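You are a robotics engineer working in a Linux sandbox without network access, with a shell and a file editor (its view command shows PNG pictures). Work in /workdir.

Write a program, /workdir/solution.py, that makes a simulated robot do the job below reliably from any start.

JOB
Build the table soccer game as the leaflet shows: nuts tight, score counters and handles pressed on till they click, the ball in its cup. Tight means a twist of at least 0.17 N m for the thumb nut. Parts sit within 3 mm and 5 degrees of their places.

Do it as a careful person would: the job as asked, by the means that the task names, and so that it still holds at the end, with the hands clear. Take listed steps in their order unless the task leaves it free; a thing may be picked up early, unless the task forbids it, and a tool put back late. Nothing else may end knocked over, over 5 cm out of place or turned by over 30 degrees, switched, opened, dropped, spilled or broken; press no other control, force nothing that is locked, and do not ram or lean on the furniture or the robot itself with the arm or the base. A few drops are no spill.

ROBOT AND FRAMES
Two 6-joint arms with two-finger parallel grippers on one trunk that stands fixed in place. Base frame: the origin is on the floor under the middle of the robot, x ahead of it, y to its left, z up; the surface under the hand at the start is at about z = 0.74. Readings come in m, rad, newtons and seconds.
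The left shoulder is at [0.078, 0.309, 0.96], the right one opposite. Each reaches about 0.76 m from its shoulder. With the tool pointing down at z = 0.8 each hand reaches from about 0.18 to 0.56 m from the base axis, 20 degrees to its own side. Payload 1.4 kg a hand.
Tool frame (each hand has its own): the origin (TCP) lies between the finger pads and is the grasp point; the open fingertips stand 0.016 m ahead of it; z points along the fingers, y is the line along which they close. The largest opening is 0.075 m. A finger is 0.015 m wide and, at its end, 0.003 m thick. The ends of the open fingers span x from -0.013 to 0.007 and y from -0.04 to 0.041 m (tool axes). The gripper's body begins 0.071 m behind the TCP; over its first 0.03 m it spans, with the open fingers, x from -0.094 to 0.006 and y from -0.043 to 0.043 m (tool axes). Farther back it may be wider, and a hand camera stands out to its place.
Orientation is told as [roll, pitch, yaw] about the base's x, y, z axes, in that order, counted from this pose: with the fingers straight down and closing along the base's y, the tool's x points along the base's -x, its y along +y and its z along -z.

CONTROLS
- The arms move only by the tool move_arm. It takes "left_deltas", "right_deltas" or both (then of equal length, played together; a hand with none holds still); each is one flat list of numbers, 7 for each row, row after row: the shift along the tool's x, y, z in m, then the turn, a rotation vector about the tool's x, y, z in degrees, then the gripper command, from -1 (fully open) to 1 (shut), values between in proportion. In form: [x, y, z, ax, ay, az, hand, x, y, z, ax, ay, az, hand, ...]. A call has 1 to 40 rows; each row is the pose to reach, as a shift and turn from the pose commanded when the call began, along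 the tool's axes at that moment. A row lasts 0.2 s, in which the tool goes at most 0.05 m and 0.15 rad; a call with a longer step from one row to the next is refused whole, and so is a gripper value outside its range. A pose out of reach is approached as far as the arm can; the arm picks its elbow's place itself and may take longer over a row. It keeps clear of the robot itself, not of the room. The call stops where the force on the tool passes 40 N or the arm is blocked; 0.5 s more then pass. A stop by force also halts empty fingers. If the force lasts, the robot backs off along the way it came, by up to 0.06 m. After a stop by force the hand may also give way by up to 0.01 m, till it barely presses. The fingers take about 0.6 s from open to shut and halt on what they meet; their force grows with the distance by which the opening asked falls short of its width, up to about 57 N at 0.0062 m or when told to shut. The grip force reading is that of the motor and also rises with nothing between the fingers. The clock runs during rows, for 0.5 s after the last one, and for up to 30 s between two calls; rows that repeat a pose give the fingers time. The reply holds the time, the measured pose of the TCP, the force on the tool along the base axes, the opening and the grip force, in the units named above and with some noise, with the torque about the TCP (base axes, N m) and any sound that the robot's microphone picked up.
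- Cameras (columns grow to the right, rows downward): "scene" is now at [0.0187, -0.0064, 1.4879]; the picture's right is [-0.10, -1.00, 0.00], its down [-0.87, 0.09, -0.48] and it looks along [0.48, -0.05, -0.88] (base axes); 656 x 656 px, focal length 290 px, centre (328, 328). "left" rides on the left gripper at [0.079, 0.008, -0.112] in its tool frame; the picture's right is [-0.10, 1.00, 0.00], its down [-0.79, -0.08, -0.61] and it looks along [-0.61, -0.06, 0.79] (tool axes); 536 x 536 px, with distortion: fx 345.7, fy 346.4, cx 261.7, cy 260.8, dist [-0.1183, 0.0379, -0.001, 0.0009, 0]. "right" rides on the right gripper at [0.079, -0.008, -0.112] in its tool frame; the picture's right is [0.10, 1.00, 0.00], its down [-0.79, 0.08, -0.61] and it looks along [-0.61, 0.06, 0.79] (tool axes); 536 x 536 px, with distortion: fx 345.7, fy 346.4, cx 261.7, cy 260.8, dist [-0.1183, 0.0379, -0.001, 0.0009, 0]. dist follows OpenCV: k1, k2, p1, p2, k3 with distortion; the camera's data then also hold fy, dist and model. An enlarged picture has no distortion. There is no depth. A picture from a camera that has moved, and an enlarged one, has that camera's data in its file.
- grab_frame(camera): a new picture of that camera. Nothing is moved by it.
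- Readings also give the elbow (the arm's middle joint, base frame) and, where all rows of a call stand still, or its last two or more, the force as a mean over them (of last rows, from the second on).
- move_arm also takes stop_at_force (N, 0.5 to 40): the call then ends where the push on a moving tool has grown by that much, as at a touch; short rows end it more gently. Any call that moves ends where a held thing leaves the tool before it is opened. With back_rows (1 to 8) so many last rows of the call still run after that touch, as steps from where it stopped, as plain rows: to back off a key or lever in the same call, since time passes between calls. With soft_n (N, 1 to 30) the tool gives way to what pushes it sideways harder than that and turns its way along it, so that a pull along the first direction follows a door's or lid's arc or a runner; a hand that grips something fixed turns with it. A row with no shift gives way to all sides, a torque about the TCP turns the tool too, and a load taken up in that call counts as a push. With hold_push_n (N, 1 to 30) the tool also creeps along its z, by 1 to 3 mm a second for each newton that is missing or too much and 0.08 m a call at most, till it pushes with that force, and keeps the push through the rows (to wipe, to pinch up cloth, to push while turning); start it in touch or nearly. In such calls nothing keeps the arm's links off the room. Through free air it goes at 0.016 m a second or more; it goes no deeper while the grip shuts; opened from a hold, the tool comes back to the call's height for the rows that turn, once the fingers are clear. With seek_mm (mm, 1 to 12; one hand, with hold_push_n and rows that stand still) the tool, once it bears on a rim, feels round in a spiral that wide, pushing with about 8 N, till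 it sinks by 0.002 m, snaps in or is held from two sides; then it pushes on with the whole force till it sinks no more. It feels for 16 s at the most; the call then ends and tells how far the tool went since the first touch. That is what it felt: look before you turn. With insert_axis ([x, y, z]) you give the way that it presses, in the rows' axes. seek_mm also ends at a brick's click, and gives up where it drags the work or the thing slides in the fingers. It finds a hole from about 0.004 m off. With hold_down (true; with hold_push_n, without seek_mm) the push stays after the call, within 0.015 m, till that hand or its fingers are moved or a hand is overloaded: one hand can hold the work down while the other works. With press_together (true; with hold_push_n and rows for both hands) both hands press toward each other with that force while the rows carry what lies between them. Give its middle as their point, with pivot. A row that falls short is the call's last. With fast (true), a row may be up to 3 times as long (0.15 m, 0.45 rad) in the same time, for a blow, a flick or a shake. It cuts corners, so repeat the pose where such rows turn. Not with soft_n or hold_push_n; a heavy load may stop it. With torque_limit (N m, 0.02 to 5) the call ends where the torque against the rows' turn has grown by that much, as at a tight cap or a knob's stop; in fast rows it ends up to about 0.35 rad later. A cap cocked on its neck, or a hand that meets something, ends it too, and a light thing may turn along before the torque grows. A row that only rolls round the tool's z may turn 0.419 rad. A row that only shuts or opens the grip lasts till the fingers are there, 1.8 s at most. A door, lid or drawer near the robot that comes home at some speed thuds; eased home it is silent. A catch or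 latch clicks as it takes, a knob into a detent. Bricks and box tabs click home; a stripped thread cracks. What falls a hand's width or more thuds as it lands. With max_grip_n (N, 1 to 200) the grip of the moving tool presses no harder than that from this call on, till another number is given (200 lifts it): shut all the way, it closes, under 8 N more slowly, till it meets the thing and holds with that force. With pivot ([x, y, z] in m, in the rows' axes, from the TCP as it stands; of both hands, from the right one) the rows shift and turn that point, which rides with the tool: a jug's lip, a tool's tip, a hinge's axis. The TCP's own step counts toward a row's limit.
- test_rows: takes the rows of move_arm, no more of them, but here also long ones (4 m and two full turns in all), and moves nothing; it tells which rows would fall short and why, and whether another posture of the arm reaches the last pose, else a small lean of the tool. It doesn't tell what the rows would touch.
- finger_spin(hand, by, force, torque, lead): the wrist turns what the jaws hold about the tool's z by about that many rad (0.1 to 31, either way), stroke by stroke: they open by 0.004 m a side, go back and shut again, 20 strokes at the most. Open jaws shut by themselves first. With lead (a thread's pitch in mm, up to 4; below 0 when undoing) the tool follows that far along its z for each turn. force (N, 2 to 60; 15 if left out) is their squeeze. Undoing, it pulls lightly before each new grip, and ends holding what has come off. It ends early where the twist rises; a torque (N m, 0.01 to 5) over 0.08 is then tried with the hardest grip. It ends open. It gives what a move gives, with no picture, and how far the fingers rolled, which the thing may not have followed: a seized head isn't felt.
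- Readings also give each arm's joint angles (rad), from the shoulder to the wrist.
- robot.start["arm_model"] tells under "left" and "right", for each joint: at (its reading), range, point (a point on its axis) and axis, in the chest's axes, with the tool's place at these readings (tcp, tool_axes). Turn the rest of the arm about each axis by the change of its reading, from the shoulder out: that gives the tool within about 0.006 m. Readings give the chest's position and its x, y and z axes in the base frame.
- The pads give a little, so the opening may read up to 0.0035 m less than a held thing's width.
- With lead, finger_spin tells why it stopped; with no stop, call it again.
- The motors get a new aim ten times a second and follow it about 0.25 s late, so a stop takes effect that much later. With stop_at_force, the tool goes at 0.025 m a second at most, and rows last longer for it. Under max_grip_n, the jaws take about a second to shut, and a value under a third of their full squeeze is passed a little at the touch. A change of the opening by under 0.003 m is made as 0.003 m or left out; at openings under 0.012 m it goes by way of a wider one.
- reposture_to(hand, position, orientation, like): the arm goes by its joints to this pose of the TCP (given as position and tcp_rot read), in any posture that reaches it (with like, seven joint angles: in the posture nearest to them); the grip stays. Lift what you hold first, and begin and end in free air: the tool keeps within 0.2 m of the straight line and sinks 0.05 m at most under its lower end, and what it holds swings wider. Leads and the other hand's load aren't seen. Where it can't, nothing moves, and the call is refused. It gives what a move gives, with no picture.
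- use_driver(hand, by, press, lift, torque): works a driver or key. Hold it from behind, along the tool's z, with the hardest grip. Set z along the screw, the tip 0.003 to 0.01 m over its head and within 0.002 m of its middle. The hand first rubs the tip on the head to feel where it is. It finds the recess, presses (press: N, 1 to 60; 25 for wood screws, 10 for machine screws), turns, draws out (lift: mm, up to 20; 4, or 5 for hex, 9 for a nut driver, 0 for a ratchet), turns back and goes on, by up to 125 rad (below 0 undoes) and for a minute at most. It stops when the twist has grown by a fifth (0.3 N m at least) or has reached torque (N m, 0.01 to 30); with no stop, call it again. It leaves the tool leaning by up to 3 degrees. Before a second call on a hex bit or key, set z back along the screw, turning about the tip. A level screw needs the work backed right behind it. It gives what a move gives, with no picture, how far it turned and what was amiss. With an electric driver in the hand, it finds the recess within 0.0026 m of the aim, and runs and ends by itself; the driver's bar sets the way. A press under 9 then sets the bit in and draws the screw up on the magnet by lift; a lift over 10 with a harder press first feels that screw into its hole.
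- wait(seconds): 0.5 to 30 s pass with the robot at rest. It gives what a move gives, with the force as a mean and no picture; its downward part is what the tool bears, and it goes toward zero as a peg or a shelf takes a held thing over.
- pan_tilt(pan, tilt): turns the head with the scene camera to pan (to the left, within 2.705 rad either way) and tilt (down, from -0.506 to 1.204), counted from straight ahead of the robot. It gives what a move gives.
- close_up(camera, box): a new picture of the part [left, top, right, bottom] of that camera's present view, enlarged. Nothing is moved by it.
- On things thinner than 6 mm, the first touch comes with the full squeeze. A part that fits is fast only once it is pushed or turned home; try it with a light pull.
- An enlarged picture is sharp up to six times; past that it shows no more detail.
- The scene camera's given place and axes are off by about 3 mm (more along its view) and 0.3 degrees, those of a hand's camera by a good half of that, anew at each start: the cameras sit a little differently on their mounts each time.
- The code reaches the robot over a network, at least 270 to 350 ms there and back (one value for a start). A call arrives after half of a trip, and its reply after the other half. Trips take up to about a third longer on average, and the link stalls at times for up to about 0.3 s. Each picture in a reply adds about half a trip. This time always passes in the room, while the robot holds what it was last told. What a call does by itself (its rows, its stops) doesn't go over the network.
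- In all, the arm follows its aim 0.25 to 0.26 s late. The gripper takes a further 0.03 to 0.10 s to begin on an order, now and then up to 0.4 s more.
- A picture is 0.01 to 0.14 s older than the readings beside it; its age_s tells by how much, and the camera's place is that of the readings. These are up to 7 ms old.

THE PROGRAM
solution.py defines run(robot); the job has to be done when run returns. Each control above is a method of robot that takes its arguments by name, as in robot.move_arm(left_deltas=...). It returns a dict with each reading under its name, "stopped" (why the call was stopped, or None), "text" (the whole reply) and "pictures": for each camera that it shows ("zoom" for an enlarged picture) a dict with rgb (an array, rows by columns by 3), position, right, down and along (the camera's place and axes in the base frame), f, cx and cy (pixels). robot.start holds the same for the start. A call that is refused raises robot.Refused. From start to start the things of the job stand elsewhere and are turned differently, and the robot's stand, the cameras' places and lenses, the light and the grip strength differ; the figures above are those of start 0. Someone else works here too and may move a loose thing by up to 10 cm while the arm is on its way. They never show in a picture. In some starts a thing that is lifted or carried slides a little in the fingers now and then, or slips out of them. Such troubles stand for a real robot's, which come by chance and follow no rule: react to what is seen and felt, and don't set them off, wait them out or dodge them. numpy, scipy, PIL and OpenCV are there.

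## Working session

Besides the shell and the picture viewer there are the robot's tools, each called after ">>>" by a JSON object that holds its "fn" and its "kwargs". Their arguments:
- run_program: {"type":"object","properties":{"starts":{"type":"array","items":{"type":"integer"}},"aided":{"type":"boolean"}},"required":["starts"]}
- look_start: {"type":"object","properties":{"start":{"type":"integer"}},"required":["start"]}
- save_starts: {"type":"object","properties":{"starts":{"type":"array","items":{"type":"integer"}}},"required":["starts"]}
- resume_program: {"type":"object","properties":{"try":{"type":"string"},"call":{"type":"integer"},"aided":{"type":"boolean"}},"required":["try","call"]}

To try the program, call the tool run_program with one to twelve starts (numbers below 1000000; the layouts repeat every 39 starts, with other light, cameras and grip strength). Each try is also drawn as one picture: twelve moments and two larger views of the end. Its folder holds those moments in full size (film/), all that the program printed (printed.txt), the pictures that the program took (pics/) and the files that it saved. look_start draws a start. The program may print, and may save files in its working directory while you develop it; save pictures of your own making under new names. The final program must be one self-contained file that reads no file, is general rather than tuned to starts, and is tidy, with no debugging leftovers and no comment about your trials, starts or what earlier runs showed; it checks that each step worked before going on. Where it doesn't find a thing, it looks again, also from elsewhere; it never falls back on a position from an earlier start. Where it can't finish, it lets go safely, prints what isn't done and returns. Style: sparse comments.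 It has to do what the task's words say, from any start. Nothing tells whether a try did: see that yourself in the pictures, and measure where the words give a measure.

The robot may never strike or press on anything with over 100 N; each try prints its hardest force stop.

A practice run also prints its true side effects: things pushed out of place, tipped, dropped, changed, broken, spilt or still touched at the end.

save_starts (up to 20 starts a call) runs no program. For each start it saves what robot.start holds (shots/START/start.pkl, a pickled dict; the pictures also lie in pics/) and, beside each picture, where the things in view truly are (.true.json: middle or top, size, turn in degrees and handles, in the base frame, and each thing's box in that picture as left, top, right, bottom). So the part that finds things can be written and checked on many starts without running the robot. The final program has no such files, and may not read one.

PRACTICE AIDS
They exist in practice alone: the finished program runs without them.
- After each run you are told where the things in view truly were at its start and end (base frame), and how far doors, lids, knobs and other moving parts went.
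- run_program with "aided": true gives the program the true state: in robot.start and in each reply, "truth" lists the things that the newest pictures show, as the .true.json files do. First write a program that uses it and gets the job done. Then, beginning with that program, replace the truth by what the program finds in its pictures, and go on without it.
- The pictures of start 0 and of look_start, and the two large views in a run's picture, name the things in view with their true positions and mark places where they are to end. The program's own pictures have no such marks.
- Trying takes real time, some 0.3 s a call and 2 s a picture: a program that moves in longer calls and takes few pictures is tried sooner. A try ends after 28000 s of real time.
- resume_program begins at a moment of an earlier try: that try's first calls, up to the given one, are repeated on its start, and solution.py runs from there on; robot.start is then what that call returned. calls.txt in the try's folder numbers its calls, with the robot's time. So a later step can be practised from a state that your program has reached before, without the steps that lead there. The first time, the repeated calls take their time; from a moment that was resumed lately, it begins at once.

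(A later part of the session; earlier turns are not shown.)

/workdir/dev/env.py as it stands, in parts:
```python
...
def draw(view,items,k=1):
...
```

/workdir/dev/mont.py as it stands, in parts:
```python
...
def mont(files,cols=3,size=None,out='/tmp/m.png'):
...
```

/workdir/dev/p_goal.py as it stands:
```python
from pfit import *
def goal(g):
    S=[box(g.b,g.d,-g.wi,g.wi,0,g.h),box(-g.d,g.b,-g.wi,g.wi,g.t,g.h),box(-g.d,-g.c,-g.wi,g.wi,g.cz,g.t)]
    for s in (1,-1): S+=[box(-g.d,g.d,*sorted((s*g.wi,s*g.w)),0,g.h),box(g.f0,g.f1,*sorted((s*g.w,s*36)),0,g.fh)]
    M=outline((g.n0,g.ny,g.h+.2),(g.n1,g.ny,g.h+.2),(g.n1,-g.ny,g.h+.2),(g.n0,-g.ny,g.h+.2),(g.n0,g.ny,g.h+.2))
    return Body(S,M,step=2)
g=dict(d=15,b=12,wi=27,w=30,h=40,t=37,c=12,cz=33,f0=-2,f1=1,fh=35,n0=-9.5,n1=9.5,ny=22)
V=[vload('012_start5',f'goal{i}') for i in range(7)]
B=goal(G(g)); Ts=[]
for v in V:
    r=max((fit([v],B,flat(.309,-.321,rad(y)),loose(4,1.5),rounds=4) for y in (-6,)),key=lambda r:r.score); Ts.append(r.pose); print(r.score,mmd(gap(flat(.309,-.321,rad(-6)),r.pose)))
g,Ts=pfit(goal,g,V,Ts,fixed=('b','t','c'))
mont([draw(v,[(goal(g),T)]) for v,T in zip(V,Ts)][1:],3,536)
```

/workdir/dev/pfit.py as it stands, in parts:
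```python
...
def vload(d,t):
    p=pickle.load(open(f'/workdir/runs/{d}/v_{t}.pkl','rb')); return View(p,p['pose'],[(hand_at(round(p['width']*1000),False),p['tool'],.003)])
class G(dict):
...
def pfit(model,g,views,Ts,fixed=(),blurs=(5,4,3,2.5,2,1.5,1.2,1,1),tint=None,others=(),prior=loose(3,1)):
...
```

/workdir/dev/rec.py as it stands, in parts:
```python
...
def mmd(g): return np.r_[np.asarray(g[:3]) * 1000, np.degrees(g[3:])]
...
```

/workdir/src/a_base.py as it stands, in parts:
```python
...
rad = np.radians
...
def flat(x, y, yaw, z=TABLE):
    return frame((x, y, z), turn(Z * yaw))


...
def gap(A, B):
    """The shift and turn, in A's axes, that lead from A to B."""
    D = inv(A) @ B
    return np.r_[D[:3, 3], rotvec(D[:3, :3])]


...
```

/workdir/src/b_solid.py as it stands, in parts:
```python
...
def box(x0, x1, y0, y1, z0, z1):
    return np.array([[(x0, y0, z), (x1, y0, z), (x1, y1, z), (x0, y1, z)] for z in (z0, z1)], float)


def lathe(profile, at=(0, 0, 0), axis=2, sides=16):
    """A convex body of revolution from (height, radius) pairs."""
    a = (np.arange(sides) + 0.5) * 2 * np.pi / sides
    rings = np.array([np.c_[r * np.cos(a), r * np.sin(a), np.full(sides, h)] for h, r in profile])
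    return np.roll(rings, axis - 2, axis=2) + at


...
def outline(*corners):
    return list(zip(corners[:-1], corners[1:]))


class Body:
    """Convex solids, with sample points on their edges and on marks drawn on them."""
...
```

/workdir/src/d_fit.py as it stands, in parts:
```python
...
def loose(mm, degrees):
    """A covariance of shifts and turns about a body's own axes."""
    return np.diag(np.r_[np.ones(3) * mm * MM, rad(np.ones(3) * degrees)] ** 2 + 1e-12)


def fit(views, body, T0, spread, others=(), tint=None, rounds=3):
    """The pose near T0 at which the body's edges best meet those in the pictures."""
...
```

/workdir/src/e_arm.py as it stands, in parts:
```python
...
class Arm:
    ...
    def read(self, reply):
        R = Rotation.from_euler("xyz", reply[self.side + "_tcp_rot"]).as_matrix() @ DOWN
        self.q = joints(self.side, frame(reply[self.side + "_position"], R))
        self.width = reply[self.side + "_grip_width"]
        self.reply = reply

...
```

View /workdir/start0/pics/000_scene.png

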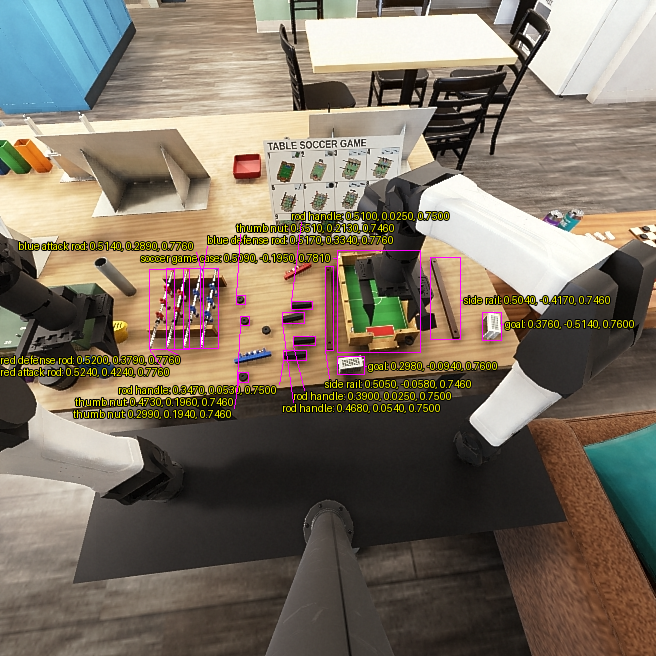

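```bash
cd /workdir && cat dev/vm.py dev/mont.py dev/pm.py dev/x1.py dev/x2.py; ls runs; ls runs/012_start5 | head -80; cat shots/5/pics/*right.true.json | head -80
```

```text
import sys,pickle,cv2,numpy as np
sys.path.insert(0,'/workdir/dev')
from mont import mont
d=sys.argv[1]; ims=[]
for t in sys.argv[4:]:
    im=pickle.load(open(f'{d}/v_{t}.pkl','rb'))['rgb'].copy(); cv2.putText(im,t,(4,16),0,.6,(255,255,0),1); ims.append(im)
mont(ims,int(sys.argv[2]),int(sys.argv[3]))
import sys
from PIL import Image, ImageDraw
def mont(files,cols=3,size=None,out='/tmp/m.png'):
    ims=[Image.open(f).convert('RGB') if isinstance(f,str) else Image.fromarray(f) for f in files]
    if size: ims=[im.resize((size,int(size*im.height/im.width)),Image.LANCZOS) for im in ims]
    w=max(i.width for i in ims);h=max(i.height for i in ims)
    W=Image.new('RGB',(w*min(cols,len(ims)),h*((len(ims)+cols-1)//cols)))
    for i,im in enumerate(ims):
        if isinstance(files[i],str): ImageDraw.Draw(im).text((3,3),files[i].split('/')[-1],fill=(255,255,0))
        W.paste(im,((i%cols)*w,(i//cols)*h))
    W.save(out)
if __name__=='__main__':
    mont(sys.argv[3:],int(sys.argv[1]),int(sys.argv[2]) or None)
import sys,pickle,cv2,numpy as np
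sys.path.insert(0,'/workdir/dev')
from mont import mont
d=sys.argv[1]; ims=[]
for t in sys.argv[4:]:
    im=pickle.load(open(f'{d}/p_{t}.pkl','rb'))[0]['rgb'].copy(); cv2.putText(im,t,(4,16),0,.6,(255,255,0),1); ims.append(im)
mont(ims,int(sys.argv[2]),int(sys.argv[3]))
def run(robot):
    robot = Tape(robot)
    L, R, cal, mark = calibrate(robot, 7)
    def shots(arm, P, size, tag, d=0.17, n=5, slants=(10, 30, 45)):
        done = []
        for k in range(n):
            V = [T for T in arm.viewpoints(np.array(P), d, slants, range(-180, 180, 30)) if put(T, arm.hand.corners)[:, 2].min() > P[2] + 0.025]
            if not V: return
            T = max(V, key=lambda T: min([norm(rotvec(T[:3, :3].T @ U[:3, :3])) + 3 * abs(T[2, 2] - U[2, 2]) for U in done] + [1.2]) - 0.1 * norm(arm.reading_for(T) - arm.q))
            done.append(T); travel(arm, T, 0.86); keep(arm.look(np.array(P) + size * np.r_[np.eye(3), -np.eye(3)] * [1, 1, .5]), f'{tag}{k}')
    shots(L, (0.396, 0.435, 0.78), 0.17, 'rack', 0.27, 6)
    shots(L, (0.39, 0.39, 0.785), 0.07, 'rod', 0.16, 5)
    shots(L, (0.329, 0.24, 0.746), 0.02, 'nut', 0.16, 3)
    shots(L, (0.347, 0.062, 0.75), 0.045, 'handle', 0.16, 4)
    travel(L, PARK['left'])
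    shots(R, (0.309, -0.321, 0.76), 0.05, 'goal', 0.17, 7)
    shots(R, (0.432, -0.43, 0.746), 0.16, 'rail', 0.27, 3)
    shots(R, (0.505, -0.326, 0.751), 0.02, 'ball', 0.16, 2)
    C = cal.pose(mark)
    shots(R, put(C, (-0.15, 0, 0.04)), 0.06, 'mouth', 0.17, 4)
    shots(R, put(C, (-0.13, 0.07, 0.06)), 0.04, 'stud', 0.15, 4)
    s = np.sign(C[0, 0])
    T = C @ tool((-0.144 * s, 0.064, 0.046), 90)
    if R.slack(T) < 0.05: T = T @ frame(R=turn(Z * np.pi))
    R.opening = 0.03; travel(R, shifted(T, Z * 0.04)); R.glide(T, 0.4); R.grip(0); print('width', R.width)
    for k in range(1, 8):
        R.follow(R.line(R.pose, shifted(T, np.array([-0.012, 0.003, 0]) * k), 0.2), free=False)
        print(mmd(gap(T, R.pose)), R.reply['right_contact_force'], np.degrees(R.aim - R.q))
    R.follow([R.q], free=False); R.grip(0.03); R.glide(shifted(R.pose, Z * 0.12)); R.grip(0.075)
    travel(R, tool((0.33, -0.2, 1.0), 0)); f = find_case(R.look()); print(mmd(gap(C, f.pose)))
    travel(R, PARK['right'])
def run(robot):
    robot = Tape(robot)
    R = Arm(robot, 'right'); sync(R)
    travel(R, tool((0.45, -0.15, 0.9), 20, 10))
    q0 = R.aim.copy(); d = rad([1, 1, 1, -1, 1, 1])
    def go(x, n=1, tag='', rest=0):
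        a0 = R.aim; a = q0 + x * d
        R.send([a0 + (a - a0) * (i + 1) / n for i in range(n)] + [a] * rest)
        print(tag, f'{np.mean(x):5.2f}', 'q', np.degrees(R.q - q0), 'lag', np.degrees(R.aim - R.q))
    for x in np.r_[np.arange(0, 2.4, .15), np.arange(2.4, -.7, -.15)]: go(x, 1, 'step')
    for n in (1, 2, 4, 8):
        for x in (2.0, 0, 2, 0): go(x, n, f'ramp{n}')
    for i in range(3): go(0, 1, 'still', 8)
    for n in (2, 5, 10, 20):
        for x in (6.0, 0, 6, 0): go(x, n, f'long{n}')
    for j in (1, 2, 3):
        e = np.eye(6)[j]
        for x in (2, 0, 2, 0): go(e * x, 2, f'single{j}')
002_start1
003_start0
004_start0
005_start0
006_start1
006_start2
006_start3
006_start4
007_start0
009_start5
009_start9
010_start9
011_start9
012_start5
calls.txt
film
film.png
pics
printed.txt
solution.py
tape00.pkl
v_ball0.pkl
v_ball1.pkl
v_goal0.pkl
v_goal1.pkl
v_goal2.pkl
v_goal3.pkl
v_goal4.pkl
v_goal5.pkl
v_goal6.pkl
v_handle0.pkl
v_handle1.pkl
v_handle2.pkl
v_handle3.pkl
v_mouth0.pkl
v_mouth1.pkl
v_mouth2.pkl
v_mouth3.pkl
v_nut0.pkl
v_nut1.pkl
v_nut2.pkl
v_rack0.pkl
v_rack1.pkl
v_rack2.pkl
v_rack3.pkl
v_rack4.pkl
v_rack5.pkl
v_rail0.pkl
v_rail1.pkl
v_rail2.pkl
v_rod0.pkl
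v_rod1.pkl
v_rod2.pkl
v_rod3.pkl
v_rod4.pkl
v_stud0.pkl
v_stud1.pkl
v_stud2.pkl
v_stud3.pkl
{"time_s": 0.0, "things": [{"name": "soccer game case", "centre": [0.462, -0.141, 0.781], "size": [0.19, 0.351, 0.082], "yaw": -92.0, "tilt": 0, "foot_top_z": [0.74, 0.821], "box": [125, 97, 352, 379]}, {"name": "red defense rod", "centre": [0.402, 0.457, 0.776], "size": [0.054, 0.011, 0.272], "yaw": -82.0, "tilt": 90, "foot_top_z": [0.749, 0.803]}, {"name": "blue attack rod", "centre": [0.39, 0.368, 0.776], "size": [0.054, 0.011, 0.272], "yaw": -92.0, "tilt": 90, "foot_top_z": [0.749, 0.803]}, {"name": "red attack rod", "centre": [0.407, 0.502, 0.776], "size": [0.054, 0.011, 0.272], "yaw": -92.0, "tilt": 90, "foot_top_z": [0.749, 0.803]}, {"name": "blue defense rod", "centre": [0.396, 0.412, 0.776], "size": [0.054, 0.011, 0.272], "yaw": -82.0, "tilt": 90, "foot_top_z": [0.749, 0.803]}, {"name": "goal", "centre": [0.309, -0.321, 0.76], "size": [0.072, 0.03, 0.04], "yaw": -96.0, "tilt": 0, "foot_top_z": [0.74, 0.78], "box": [-11, 95, 89, 151]}, {"name": "side rail", "centre": [0.628, 0.219, 0.746], "size": [0.018, 0.3, 0.012], "yaw": -93.0, "tilt": 0, "foot_top_z": [0.74, 0.752], "box": [462, 266, 522, 350]}, {"name": "goal", "centre": [0.366, -0.296, 0.76], "size": [0.072, 0.03, 0.04], "yaw": -92.0, "tilt": 0, "foot_top_z": [0.74, 0.78], "box": [37, 157, 123, 205]}, {"name": "side rail", "centre": [0.432, -0.43, 0.746], "size": [0.018, 0.3, 0.012], "yaw": 101.0, "tilt": 0, "foot_top_z": [0.74, 0.752], "box": [-21, 191, 54, 321]}, {"name": "small ball", "centre": [0.505, -0.326, 0.751], "size": [0.022, 0.022, 0.022], "yaw": -94.0, "tilt": 0, "foot_top_z": [0.74, 0.762], "box": [81, 275, 96, 287]}, {"name": "rod handle", "centre": [0.258, 0.059, 0.75], "size": [0.02, 0.02, 0.062], "yaw":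 160.0, "tilt": 90, "foot_top_z": [0.74, 0.76], "box": [422, 50, 489, 100]}, {"name": "thumb nut", "centre": [0.329, 0.24, 0.746], "size": [0.025, 0.024, 0.012], "yaw": -158.0, "tilt": 0, "foot_top_z": [0.74, 0.752]}, {"name": "rod handle", "centre": [0.347, 0.062, 0.75], "size": [0.02, 0.02, 0.062], "yaw": 23.0, "tilt": 90, "foot_top_z": [0.74, 0.76], "box": [400, 147, 466, 187]}, {"name": "thumb nut", "centre": [0.662, 0.082, 0.746], "size": [0.025, 0.024, 0.012], "yaw": -108.0, "tilt": 0, "foot_top_z": [0.74, 0.752]}, {"name": "rod handle", "centre": [0.417, 0.128, 0.75], "size": [0.02, 0.02, 0.062], "yaw": 174.0, "tilt": 90, "foot_top_z": [0.74, 0.76], "box": [438, 216, 493, 240]}, {"name": "thumb nut", "centre": [0.409, 0.204, 0.746], "size": [0.025, 0.024, 0.012], "yaw": 10.0, "tilt": 0, "foot_top_z": [0.74, 0.752], "box": [511, 212, 536, 233]}]}
```

```bash
cd /workdir && python3 dev/vm.py runs/012_start5 4 400 goal0 goal1 goal2 goal3 goal4 goal5 goal6 mouth0 mouth1 mouth2 mouth3 stud0
```

```text
(no output)
```

View /tmp/m.png

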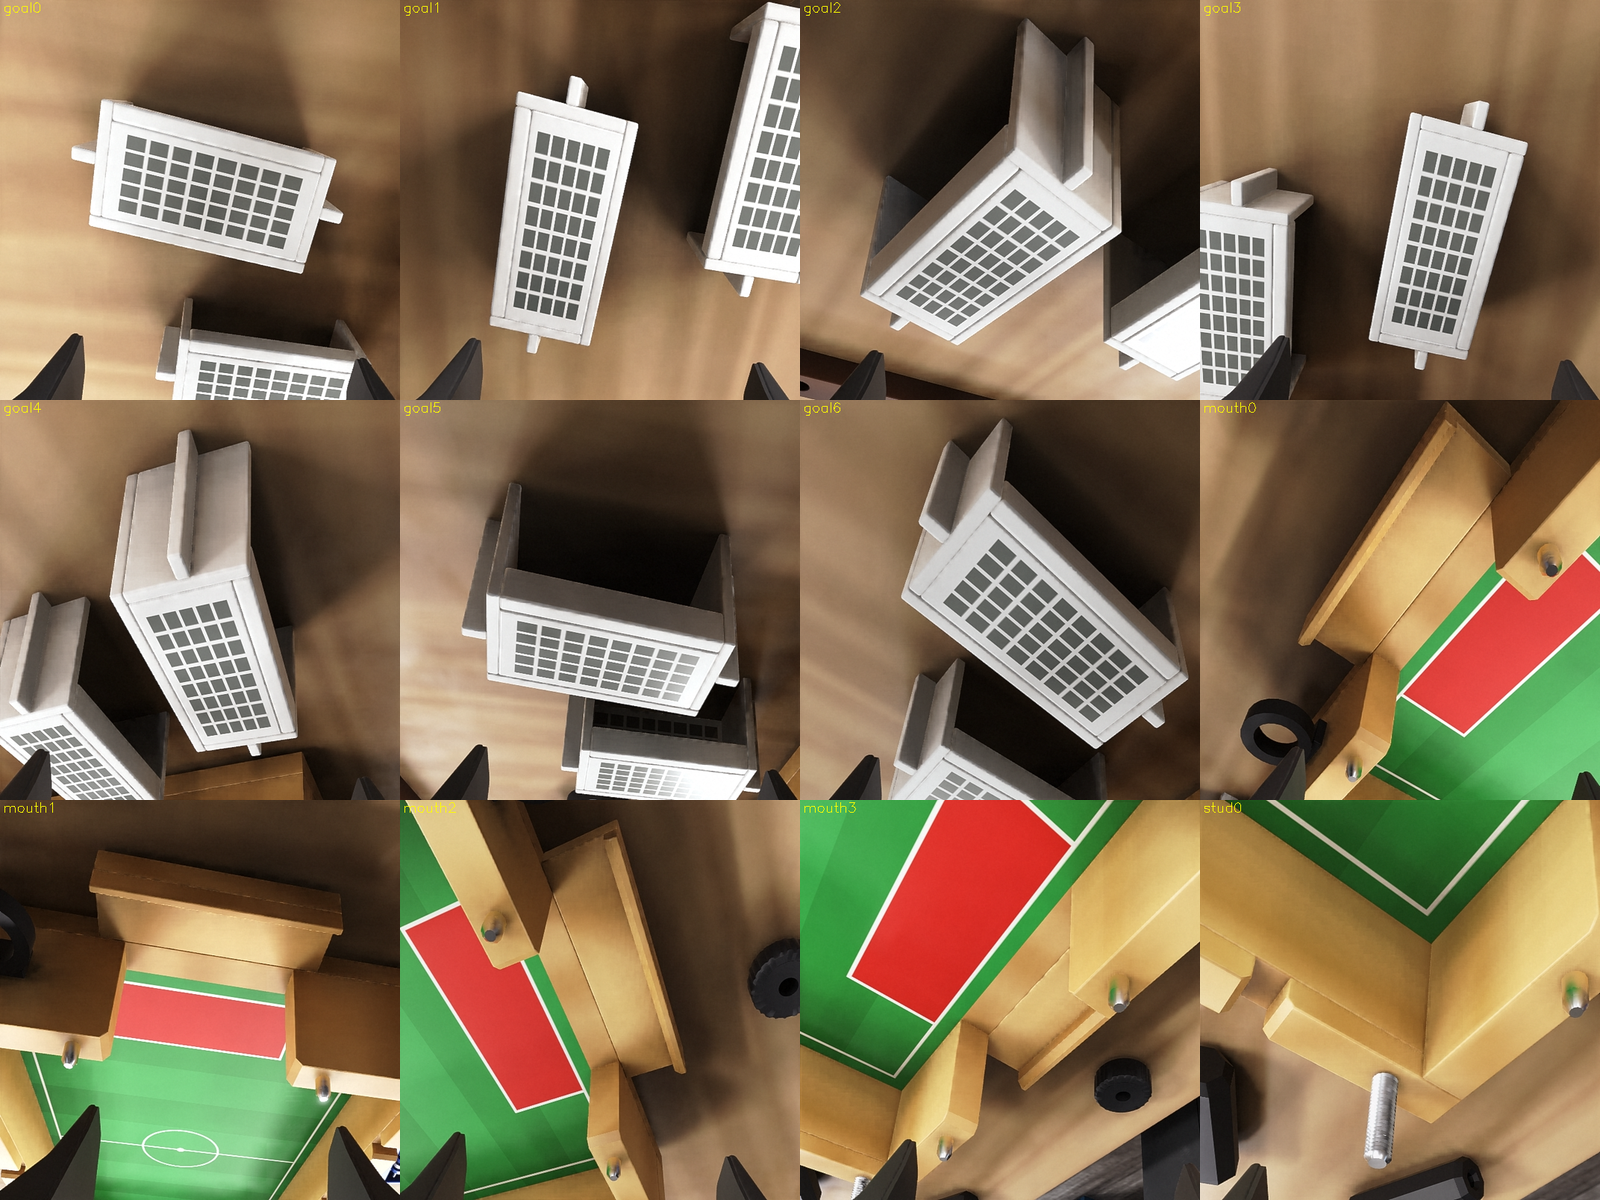

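```bash
cd /workdir/dev && cat > /tmp/t.py <<'E'
from pfit import *
exec(open('p_goal.py').read().split("V=[")[0].split('\n',1)[1])
V=[vload('012_start5',f'goal{i}') for i in range(7)]
B=goal(G(g))
mont([draw(v,[(B,flat(.309,-.321,rad(-6)))]) for v in V][:6],3,536)
E
PYTHONPATH=. python3 /tmp/t.py; cat ../runs/012_start5/printed.txt | head -30
```

```text
38 14.6 [-18.  -7. 112.  64.  33.  75.] right case [ -3.22 -13.85  -4.05  -2.04  -1.35  -0.91] 0.87 591
36 7.6 [ 38.  46.  55.  80. -21.  86.] right case [-3.72  5.53 -2.23  0.4   0.1   0.32] 0.94 923
35 4.6 [ 62. -21. 124.  56. -35. -53.] right case [ 1.35  2.84  4.18  0.74  0.03 -0.16] 0.85 613
33 4.2 [  5.  40.  65.  71.  15. -91.] right case [-1.21 -1.48 -2.15 -0.13  0.4  -0.17] 0.94 1007
31 2.6 [ 43.  25.  95.  45. -38. -66.] right case [-2.58  0.17  0.89  0.09 -0.05  0.01] 0.92 612
28 2.1 [ 11. -43. 135.  49.   8.  18.] right case [ 1.53 -0.34  0.    0.11  0.08 -0.17] 0.85 584
26 1.9 [ 35.  21. 100.  57.  -1.  88.] right case [-2.33  0.99  0.43  0.26  0.09  0.32] 0.94 744
[-0.04 -0.41  0.95  0.58  3.05 -3.03] [ 0.45 -2.65  0.93 -0.17 -0.02 -0.02] [ 455.6  -128.92   -1.26] 42.1
18 28.8 [-30.  48.  58.  52. -31. -54.] left case [ 0.57 -9.14 -3.38  0.5   1.17 -2.32] 0.87 731
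13 9.3 [-60.  58.  40.  61.  31.  53.] left case [1.11 2.56 1.72 1.09 0.23 0.17] 0.93 667
10 4.0 [-65.   5. 103.  42.  20.  29.] left case [ 0.69  0.51 -0.56  0.08  0.12  0.1 ] 0.85 584
8 2.5 [-43.  28.  57.  75.  -7. -16.] left case [ 3.38 -0.31 -0.85 -0.17  0.09  0.29] 0.91 666
7 2.1 [-77.  45.  44.  83.  35.  74.] left case [ 1.37 -3.5   2.15 -0.03  0.05 -0.08] 0.85 612
6 1.6 [-51.  36.  82.  28.  13.  17.] left case [ 0.77  4.41 -1.03  0.17  0.05  0.38] 0.92 673
5 1.6 [-37.  -1. 110.  37. -13. -19.] left case [-0.09  0.8  -1.23  0.08  0.08  0.16] 0.86 566
[-0.67 -0.58  0.17 -1.54  0.32  0.83] [ 0.72 -3.68 -0.03  0.03 -0.19 -0.19] [ 461.99 -145.02   -3.38] 80.4
width 0.0194
[ -1.63   2.02 -10.3    1.07  -0.41   1.97] [4.2, 0.2, 10.6] [ 1.43  1.72  2.22 -1.58  1.07  0.4 ]
[ -0.93  15.57 -10.74   1.01  -0.29   2.49] [5.4, -0.7, 5.5] [ 1.63  0.57  1.45 -1.5   1.12  0.72]
[ -2.12  17.98 -10.52   2.69   0.47   1.6 ] [7.2, -2.2, 10.2] [ 2.07  1.46  2.2  -1.27  2.93 -0.6 ]
[ -5.73  28.36 -11.07   3.47  -0.11   0.63] [7.1, -1.9, 5.6] [ 1.99  0.55  1.5  -0.28  3.29 -1.55]
[ -7.49  32.24 -11.06   5.37   0.49   0.7 ] [8.7, -1.5, 9.7] [ 2.3   1.65  1.92  0.21  5.26 -1.84]
[-11.15  41.45 -10.78   6.39   0.43   0.56] [7.7, -2.7, 8.0] [ 2.24  1.61  1.87  0.72  6.19 -1.95]
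[-13.63  49.86 -11.06   7.07   0.48   0.89] [10.3, -2.6, 9.0] [ 2.55  1.49  2.11  1.29  6.89 -1.96]
[-30.39  46.68   5.6    3.53   0.46  12.88]Traceback (most recent call last):
  File "/tmp/t.py", line 1, in <module>
    from pfit import *
  File "/workdir/dev/pfit.py", line 1, in <module>
    from env import *
  File "/workdir/dev/env.py", line 5, in <module>
    for _f in sorted(glob.glob('/workdir/src/*.py'))+['/workdir/dev/rec.py']: exec(compile(open(_f).read(),_f,'exec'))
                                                                              ~~~~^^^^^^^^^^^^^^^^^^^^^^^^^^^^^^^^^^^^
  File "/workdir/src/a_base.py", line 5, in <module>
    import cv2
ModuleNotFoundError: No module named 'cv2'
```

```bash
cd /workdir/dev && echo $PYTHONPATH; cp /tmp/t.py t.py; python3 t.py
```

```text
(no output)
```

View /tmp/m.png

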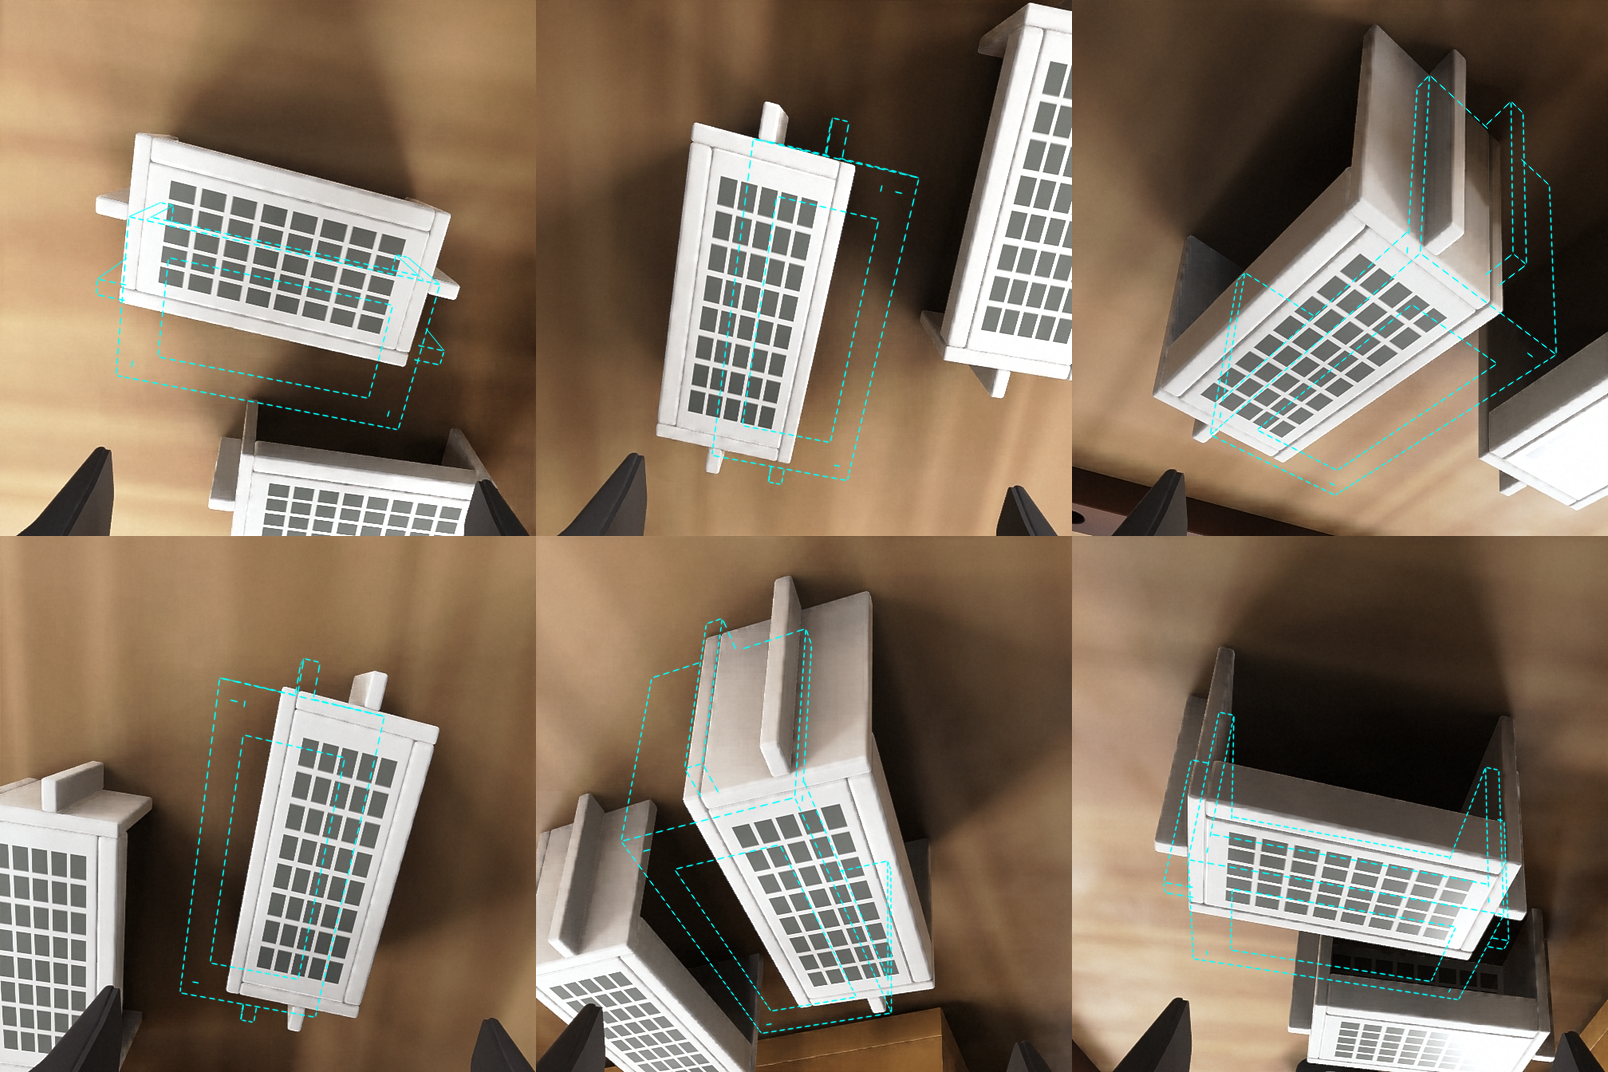

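```bash
cd /workdir/dev && cat > p_goal.py <<'E'
from pfit import *
def goal(g):
    S=[box(g.b,g.d,-g.wi,g.wi,0,g.h),box(-g.d,g.b,-g.wi,g.wi,g.t,g.h),box(-g.d,-g.c,-g.wi,g.wi,g.cz,g.t)]
    for s in (1,-1): S+=[box(-g.d,g.d,*sorted((s*g.wi,s*g.w)),0,g.h),box(g.f0,g.f1,*sorted((s*g.w,s*g.fw)),0,g.fh)]
    M=outline((g.n0,g.ny,g.h+.2),(g.n1,g.ny,g.h+.2),(g.n1,-g.ny,g.h+.2),(g.n0,-g.ny,g.h+.2),(g.n0,g.ny,g.h+.2))
    return Body(S,M,step=2)
g=dict(d=15,b=12,wi=27,w=30,h=40,t=37,c=12,cz=33,f0=-2,f1=1,fh=35,n0=-9.5,n1=9.5,ny=22,fw=36)
V=[vload('012_start5',f'goal{i}') for i in range(7)]
B=goal(G(g)); Ts=[]
for v in V:
    r=fit([v],B,flat(.297,-.321,rad(-6)),loose(3,1.5),rounds=4); Ts.append(r.pose); print(r.score,mmd(gap(flat(.297,-.321,rad(-6)),r.pose)))
g,Ts=pfit(goal,g,V,Ts,fixed=('b','t','c','fw','h'))
mont([draw(v,[(goal(g),T)]) for v,T in zip(V,Ts)][1:],3,536)
E
python3 p_goal.py
```

```text
0.6999824184316036 [-0.46 -0.04 -3.57 -0.5  -1.08 -1.37]
0.7130258244162777 [-1.49  1.07 -4.51 -0.32  1.9  -1.65]
0.6130591621801358 [ 0.49 -1.04 -3.79 -0.78  0.85 -1.87]
0.7220544486105289 [ 1.9   0.68 -2.96  0.16 -0.38 -1.4 ]
0.6472029269847148 [ 1.55  0.53 -4.33  0.28  0.21 -1.71]
0.730900675743876 [-0.    0.51 -2.86 -0.25  1.13 -1.52]
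0.6382822898233289 [ 1.33  1.52 -4.77  0.3   0.78 -1.22]
[0.72 0.75 0.66 0.75 0.7  0.71 0.69]
{'d': 15.0, 'b': 12.0, 'wi': 27.2, 'w': 30.11, 'h': 40.0, 't': 37.0, 'c': 12.0, 'cz': 30.01, 'f0': -2.0, 'f1': -0.18, 'fh': 39.45, 'n0': -11.03, 'n1': 9.47, 'ny': 22.85, 'fw': 36.0}
[ 0.   -0.01 -0.46 -0.05  0.11  0.01]
[ 1.   -0.09 -0.16  0.03 -1.47 -0.  ]
[ 0.07 -0.05 -0.06  0.2  -0.14  0.14]
[-0.5   0.01 -0.28 -0.14  0.68  0.03]
[ 0.    0.06 -0.05 -0.15  0.02 -0.05]
[ 0.45 -0.02 -0.38 -0.11 -0.15 -0.17]
[-0.06 -0.3   0.21 -0.35 -0.09 -0.18]
```

View /tmp/m.png

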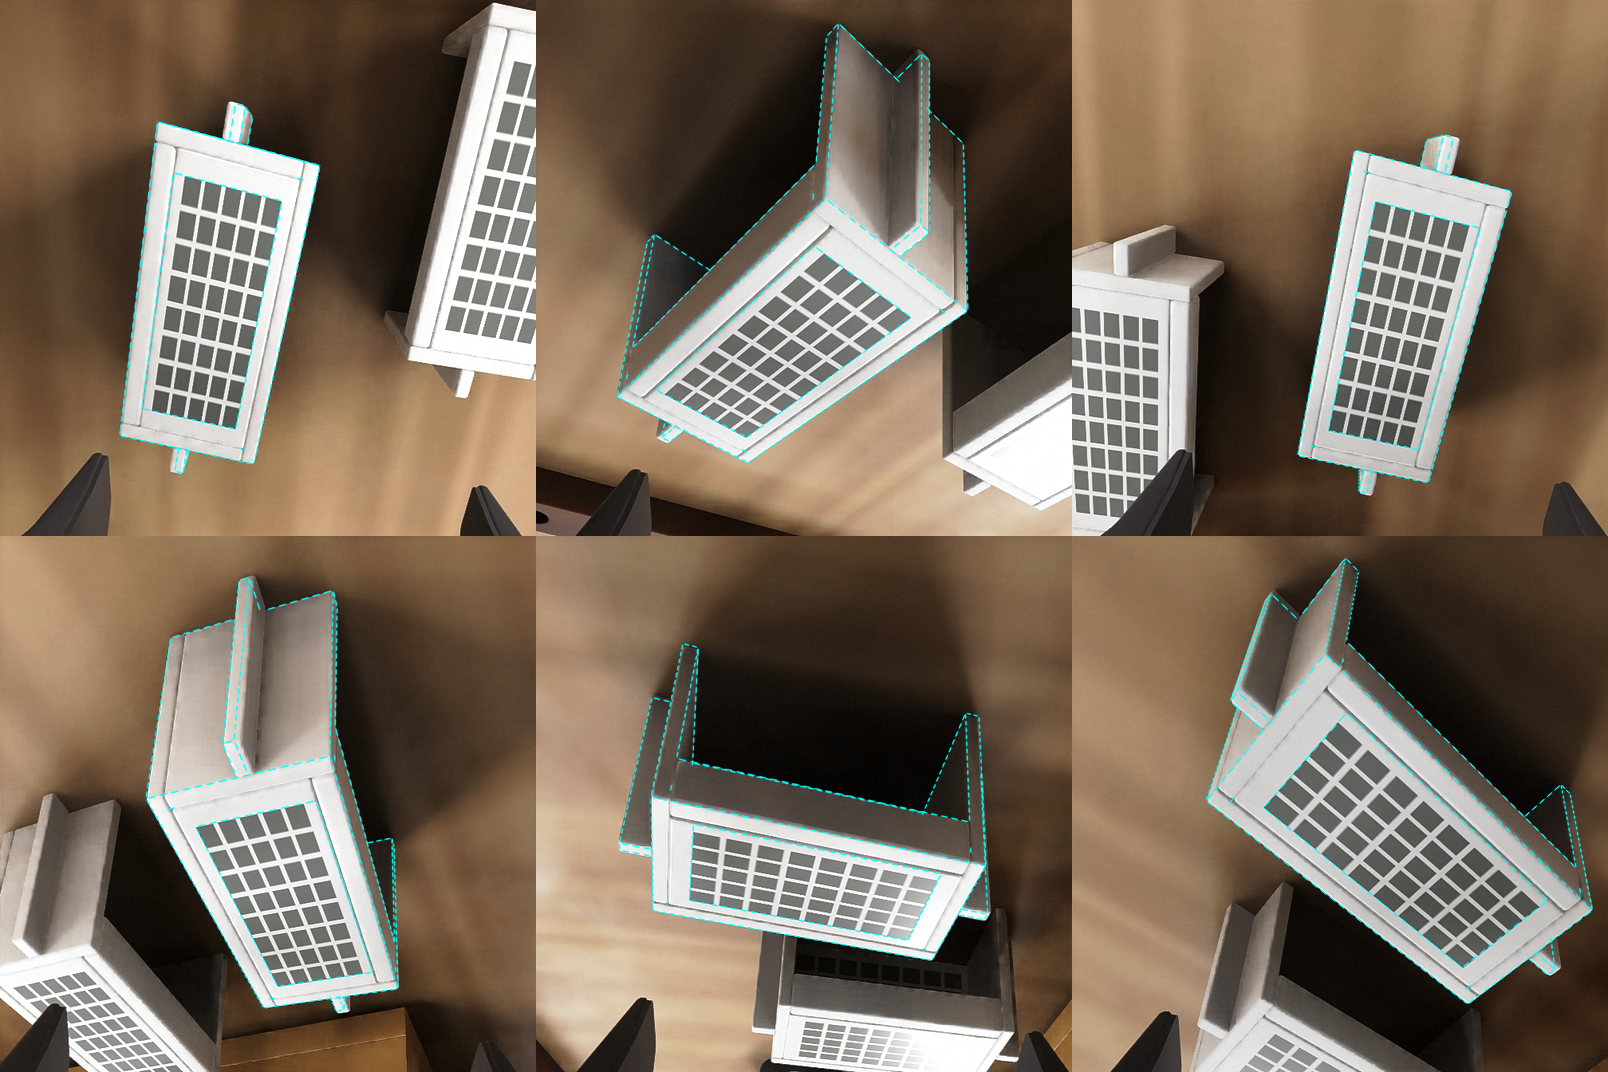

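```bash
cd /workdir && python3 dev/vm.py runs/012_start5 3 536 rack0 rack2 rack4 rod0 rod2 rod4
```

```text
(no output)
```

View /tmp/m.png

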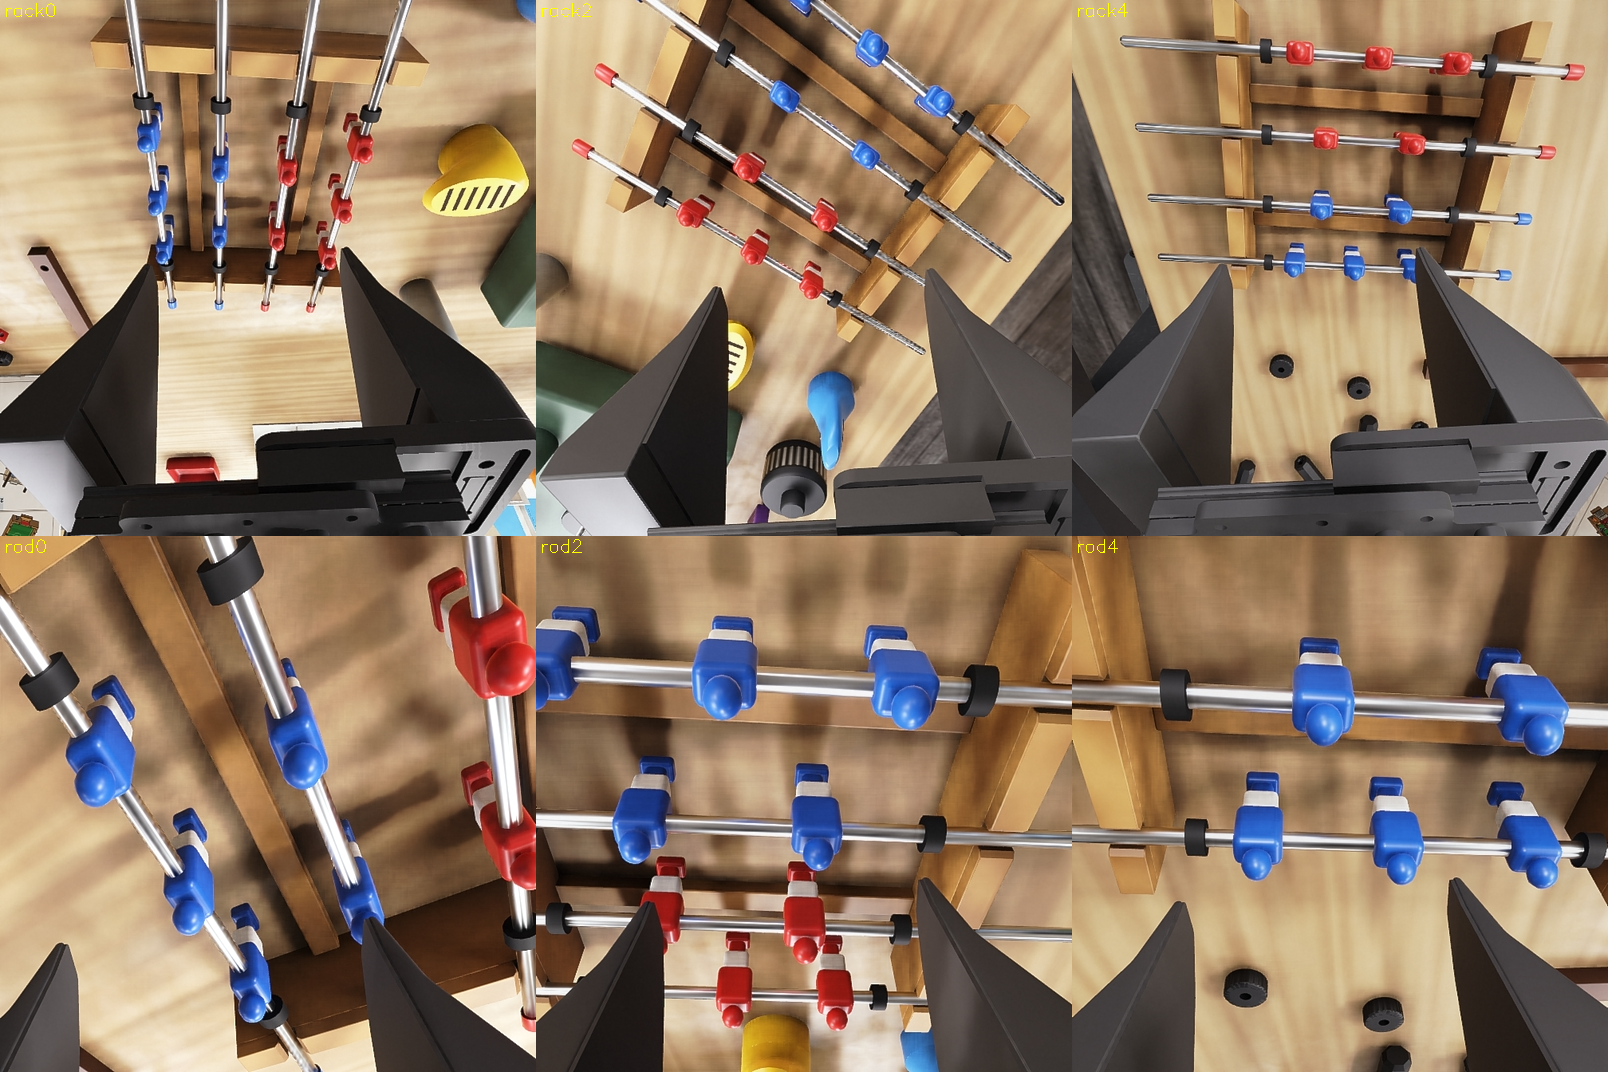

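```bash
cd /workdir/dev && cat > p_rod.py <<'E'
from pfit import *
def ballp(c,r,n=5): return [(c+r*np.sin(a),r*np.cos(a)) for a in np.linspace(-1.2,1.2,n)]
def rod(g,men,y,x0=0):
    S=[lathe([(g.c1,3),(g.end,3)],axis=0,sides=12),lathe([(g.c0,g.cr),(g.c1,g.cr)],axis=0,sides=12)]
    S+=[lathe([(s*g.b0,g.br),(s*g.b1,g.br)],axis=0,sides=12) for s in (1,-1)]
    for x in ((-g.m3,0,g.m3) if men==3 else (-g.m2,g.m2)):
        S+=[box(x-g.tx,x+g.tx,-g.ty,g.ty,g.t0,g.t1),lathe(ballp(g.hz,g.hr),(x,0,0),sides=12),box(x-g.sx,x+g.sx,-g.sy,g.sy,g.s0,g.t0),
            box(x-g.lx,x+g.lx,-g.ly,g.ly,g.f1,g.s0),box(x-g.fx,x+g.fx,-g.fy,g.fy,g.f0,g.f1)]
    return [s+[x0,y,45] for s in S]
def rack(g):
    S=[]
    for k,men in enumerate((3,2,2,3)): S+=rod(g,men,(k-1.5)*45)
    cuts=[-g.rw]+[(k-1.5)*45+e*g.sw for k in range(4) for e in (-1,1)]+[g.rw]
    for a,b in ((g.ra,g.rb),(g.rc,g.rd)):
        S+=[box(a,b,-g.rw,g.rw,0,42)]+[box(a,b,*cuts[i:i+2],42,g.rh) for i in range(0,10,2)]
    for s in (1,-1): S+=[box(g.rb,g.rc,*sorted((s*g.y0,s*g.y1)),0,g.yh)]
    return Body(S,step=3)
g=dict(c0=-118,c1=-108,cr=4,end=154,b0=58,b1=64,br=5.5,m3=44,m2=25,tx=6.5,ty=5,t0=-8,t1=8,hz=13,hr=5,sx=5.5,sy=4,s0=-17,lx=3,ly=2.5,f1=-28,f0=-36,fx=6,fy=3,
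 rw=90,sw=4,ra=-90,rb=-78,rc=78,rd=90,rh=50,y0=35,y1=47,yh=6)
V=[vload('012_start5',f'rack{i}') for i in range(6)]+[vload('012_start5',f'rod{i}') for i in range(5)]
T=flat(.3985+.018,.4345-.002,rad(180-7.5))
if __name__=='__main__':
    B=rack(G(g))
    mont([draw(v,[(B,T)]) for v in V[0:6:2]+V[6::2]],3,536)
E
python3 p_rod.py
```

```text
(no output)
```

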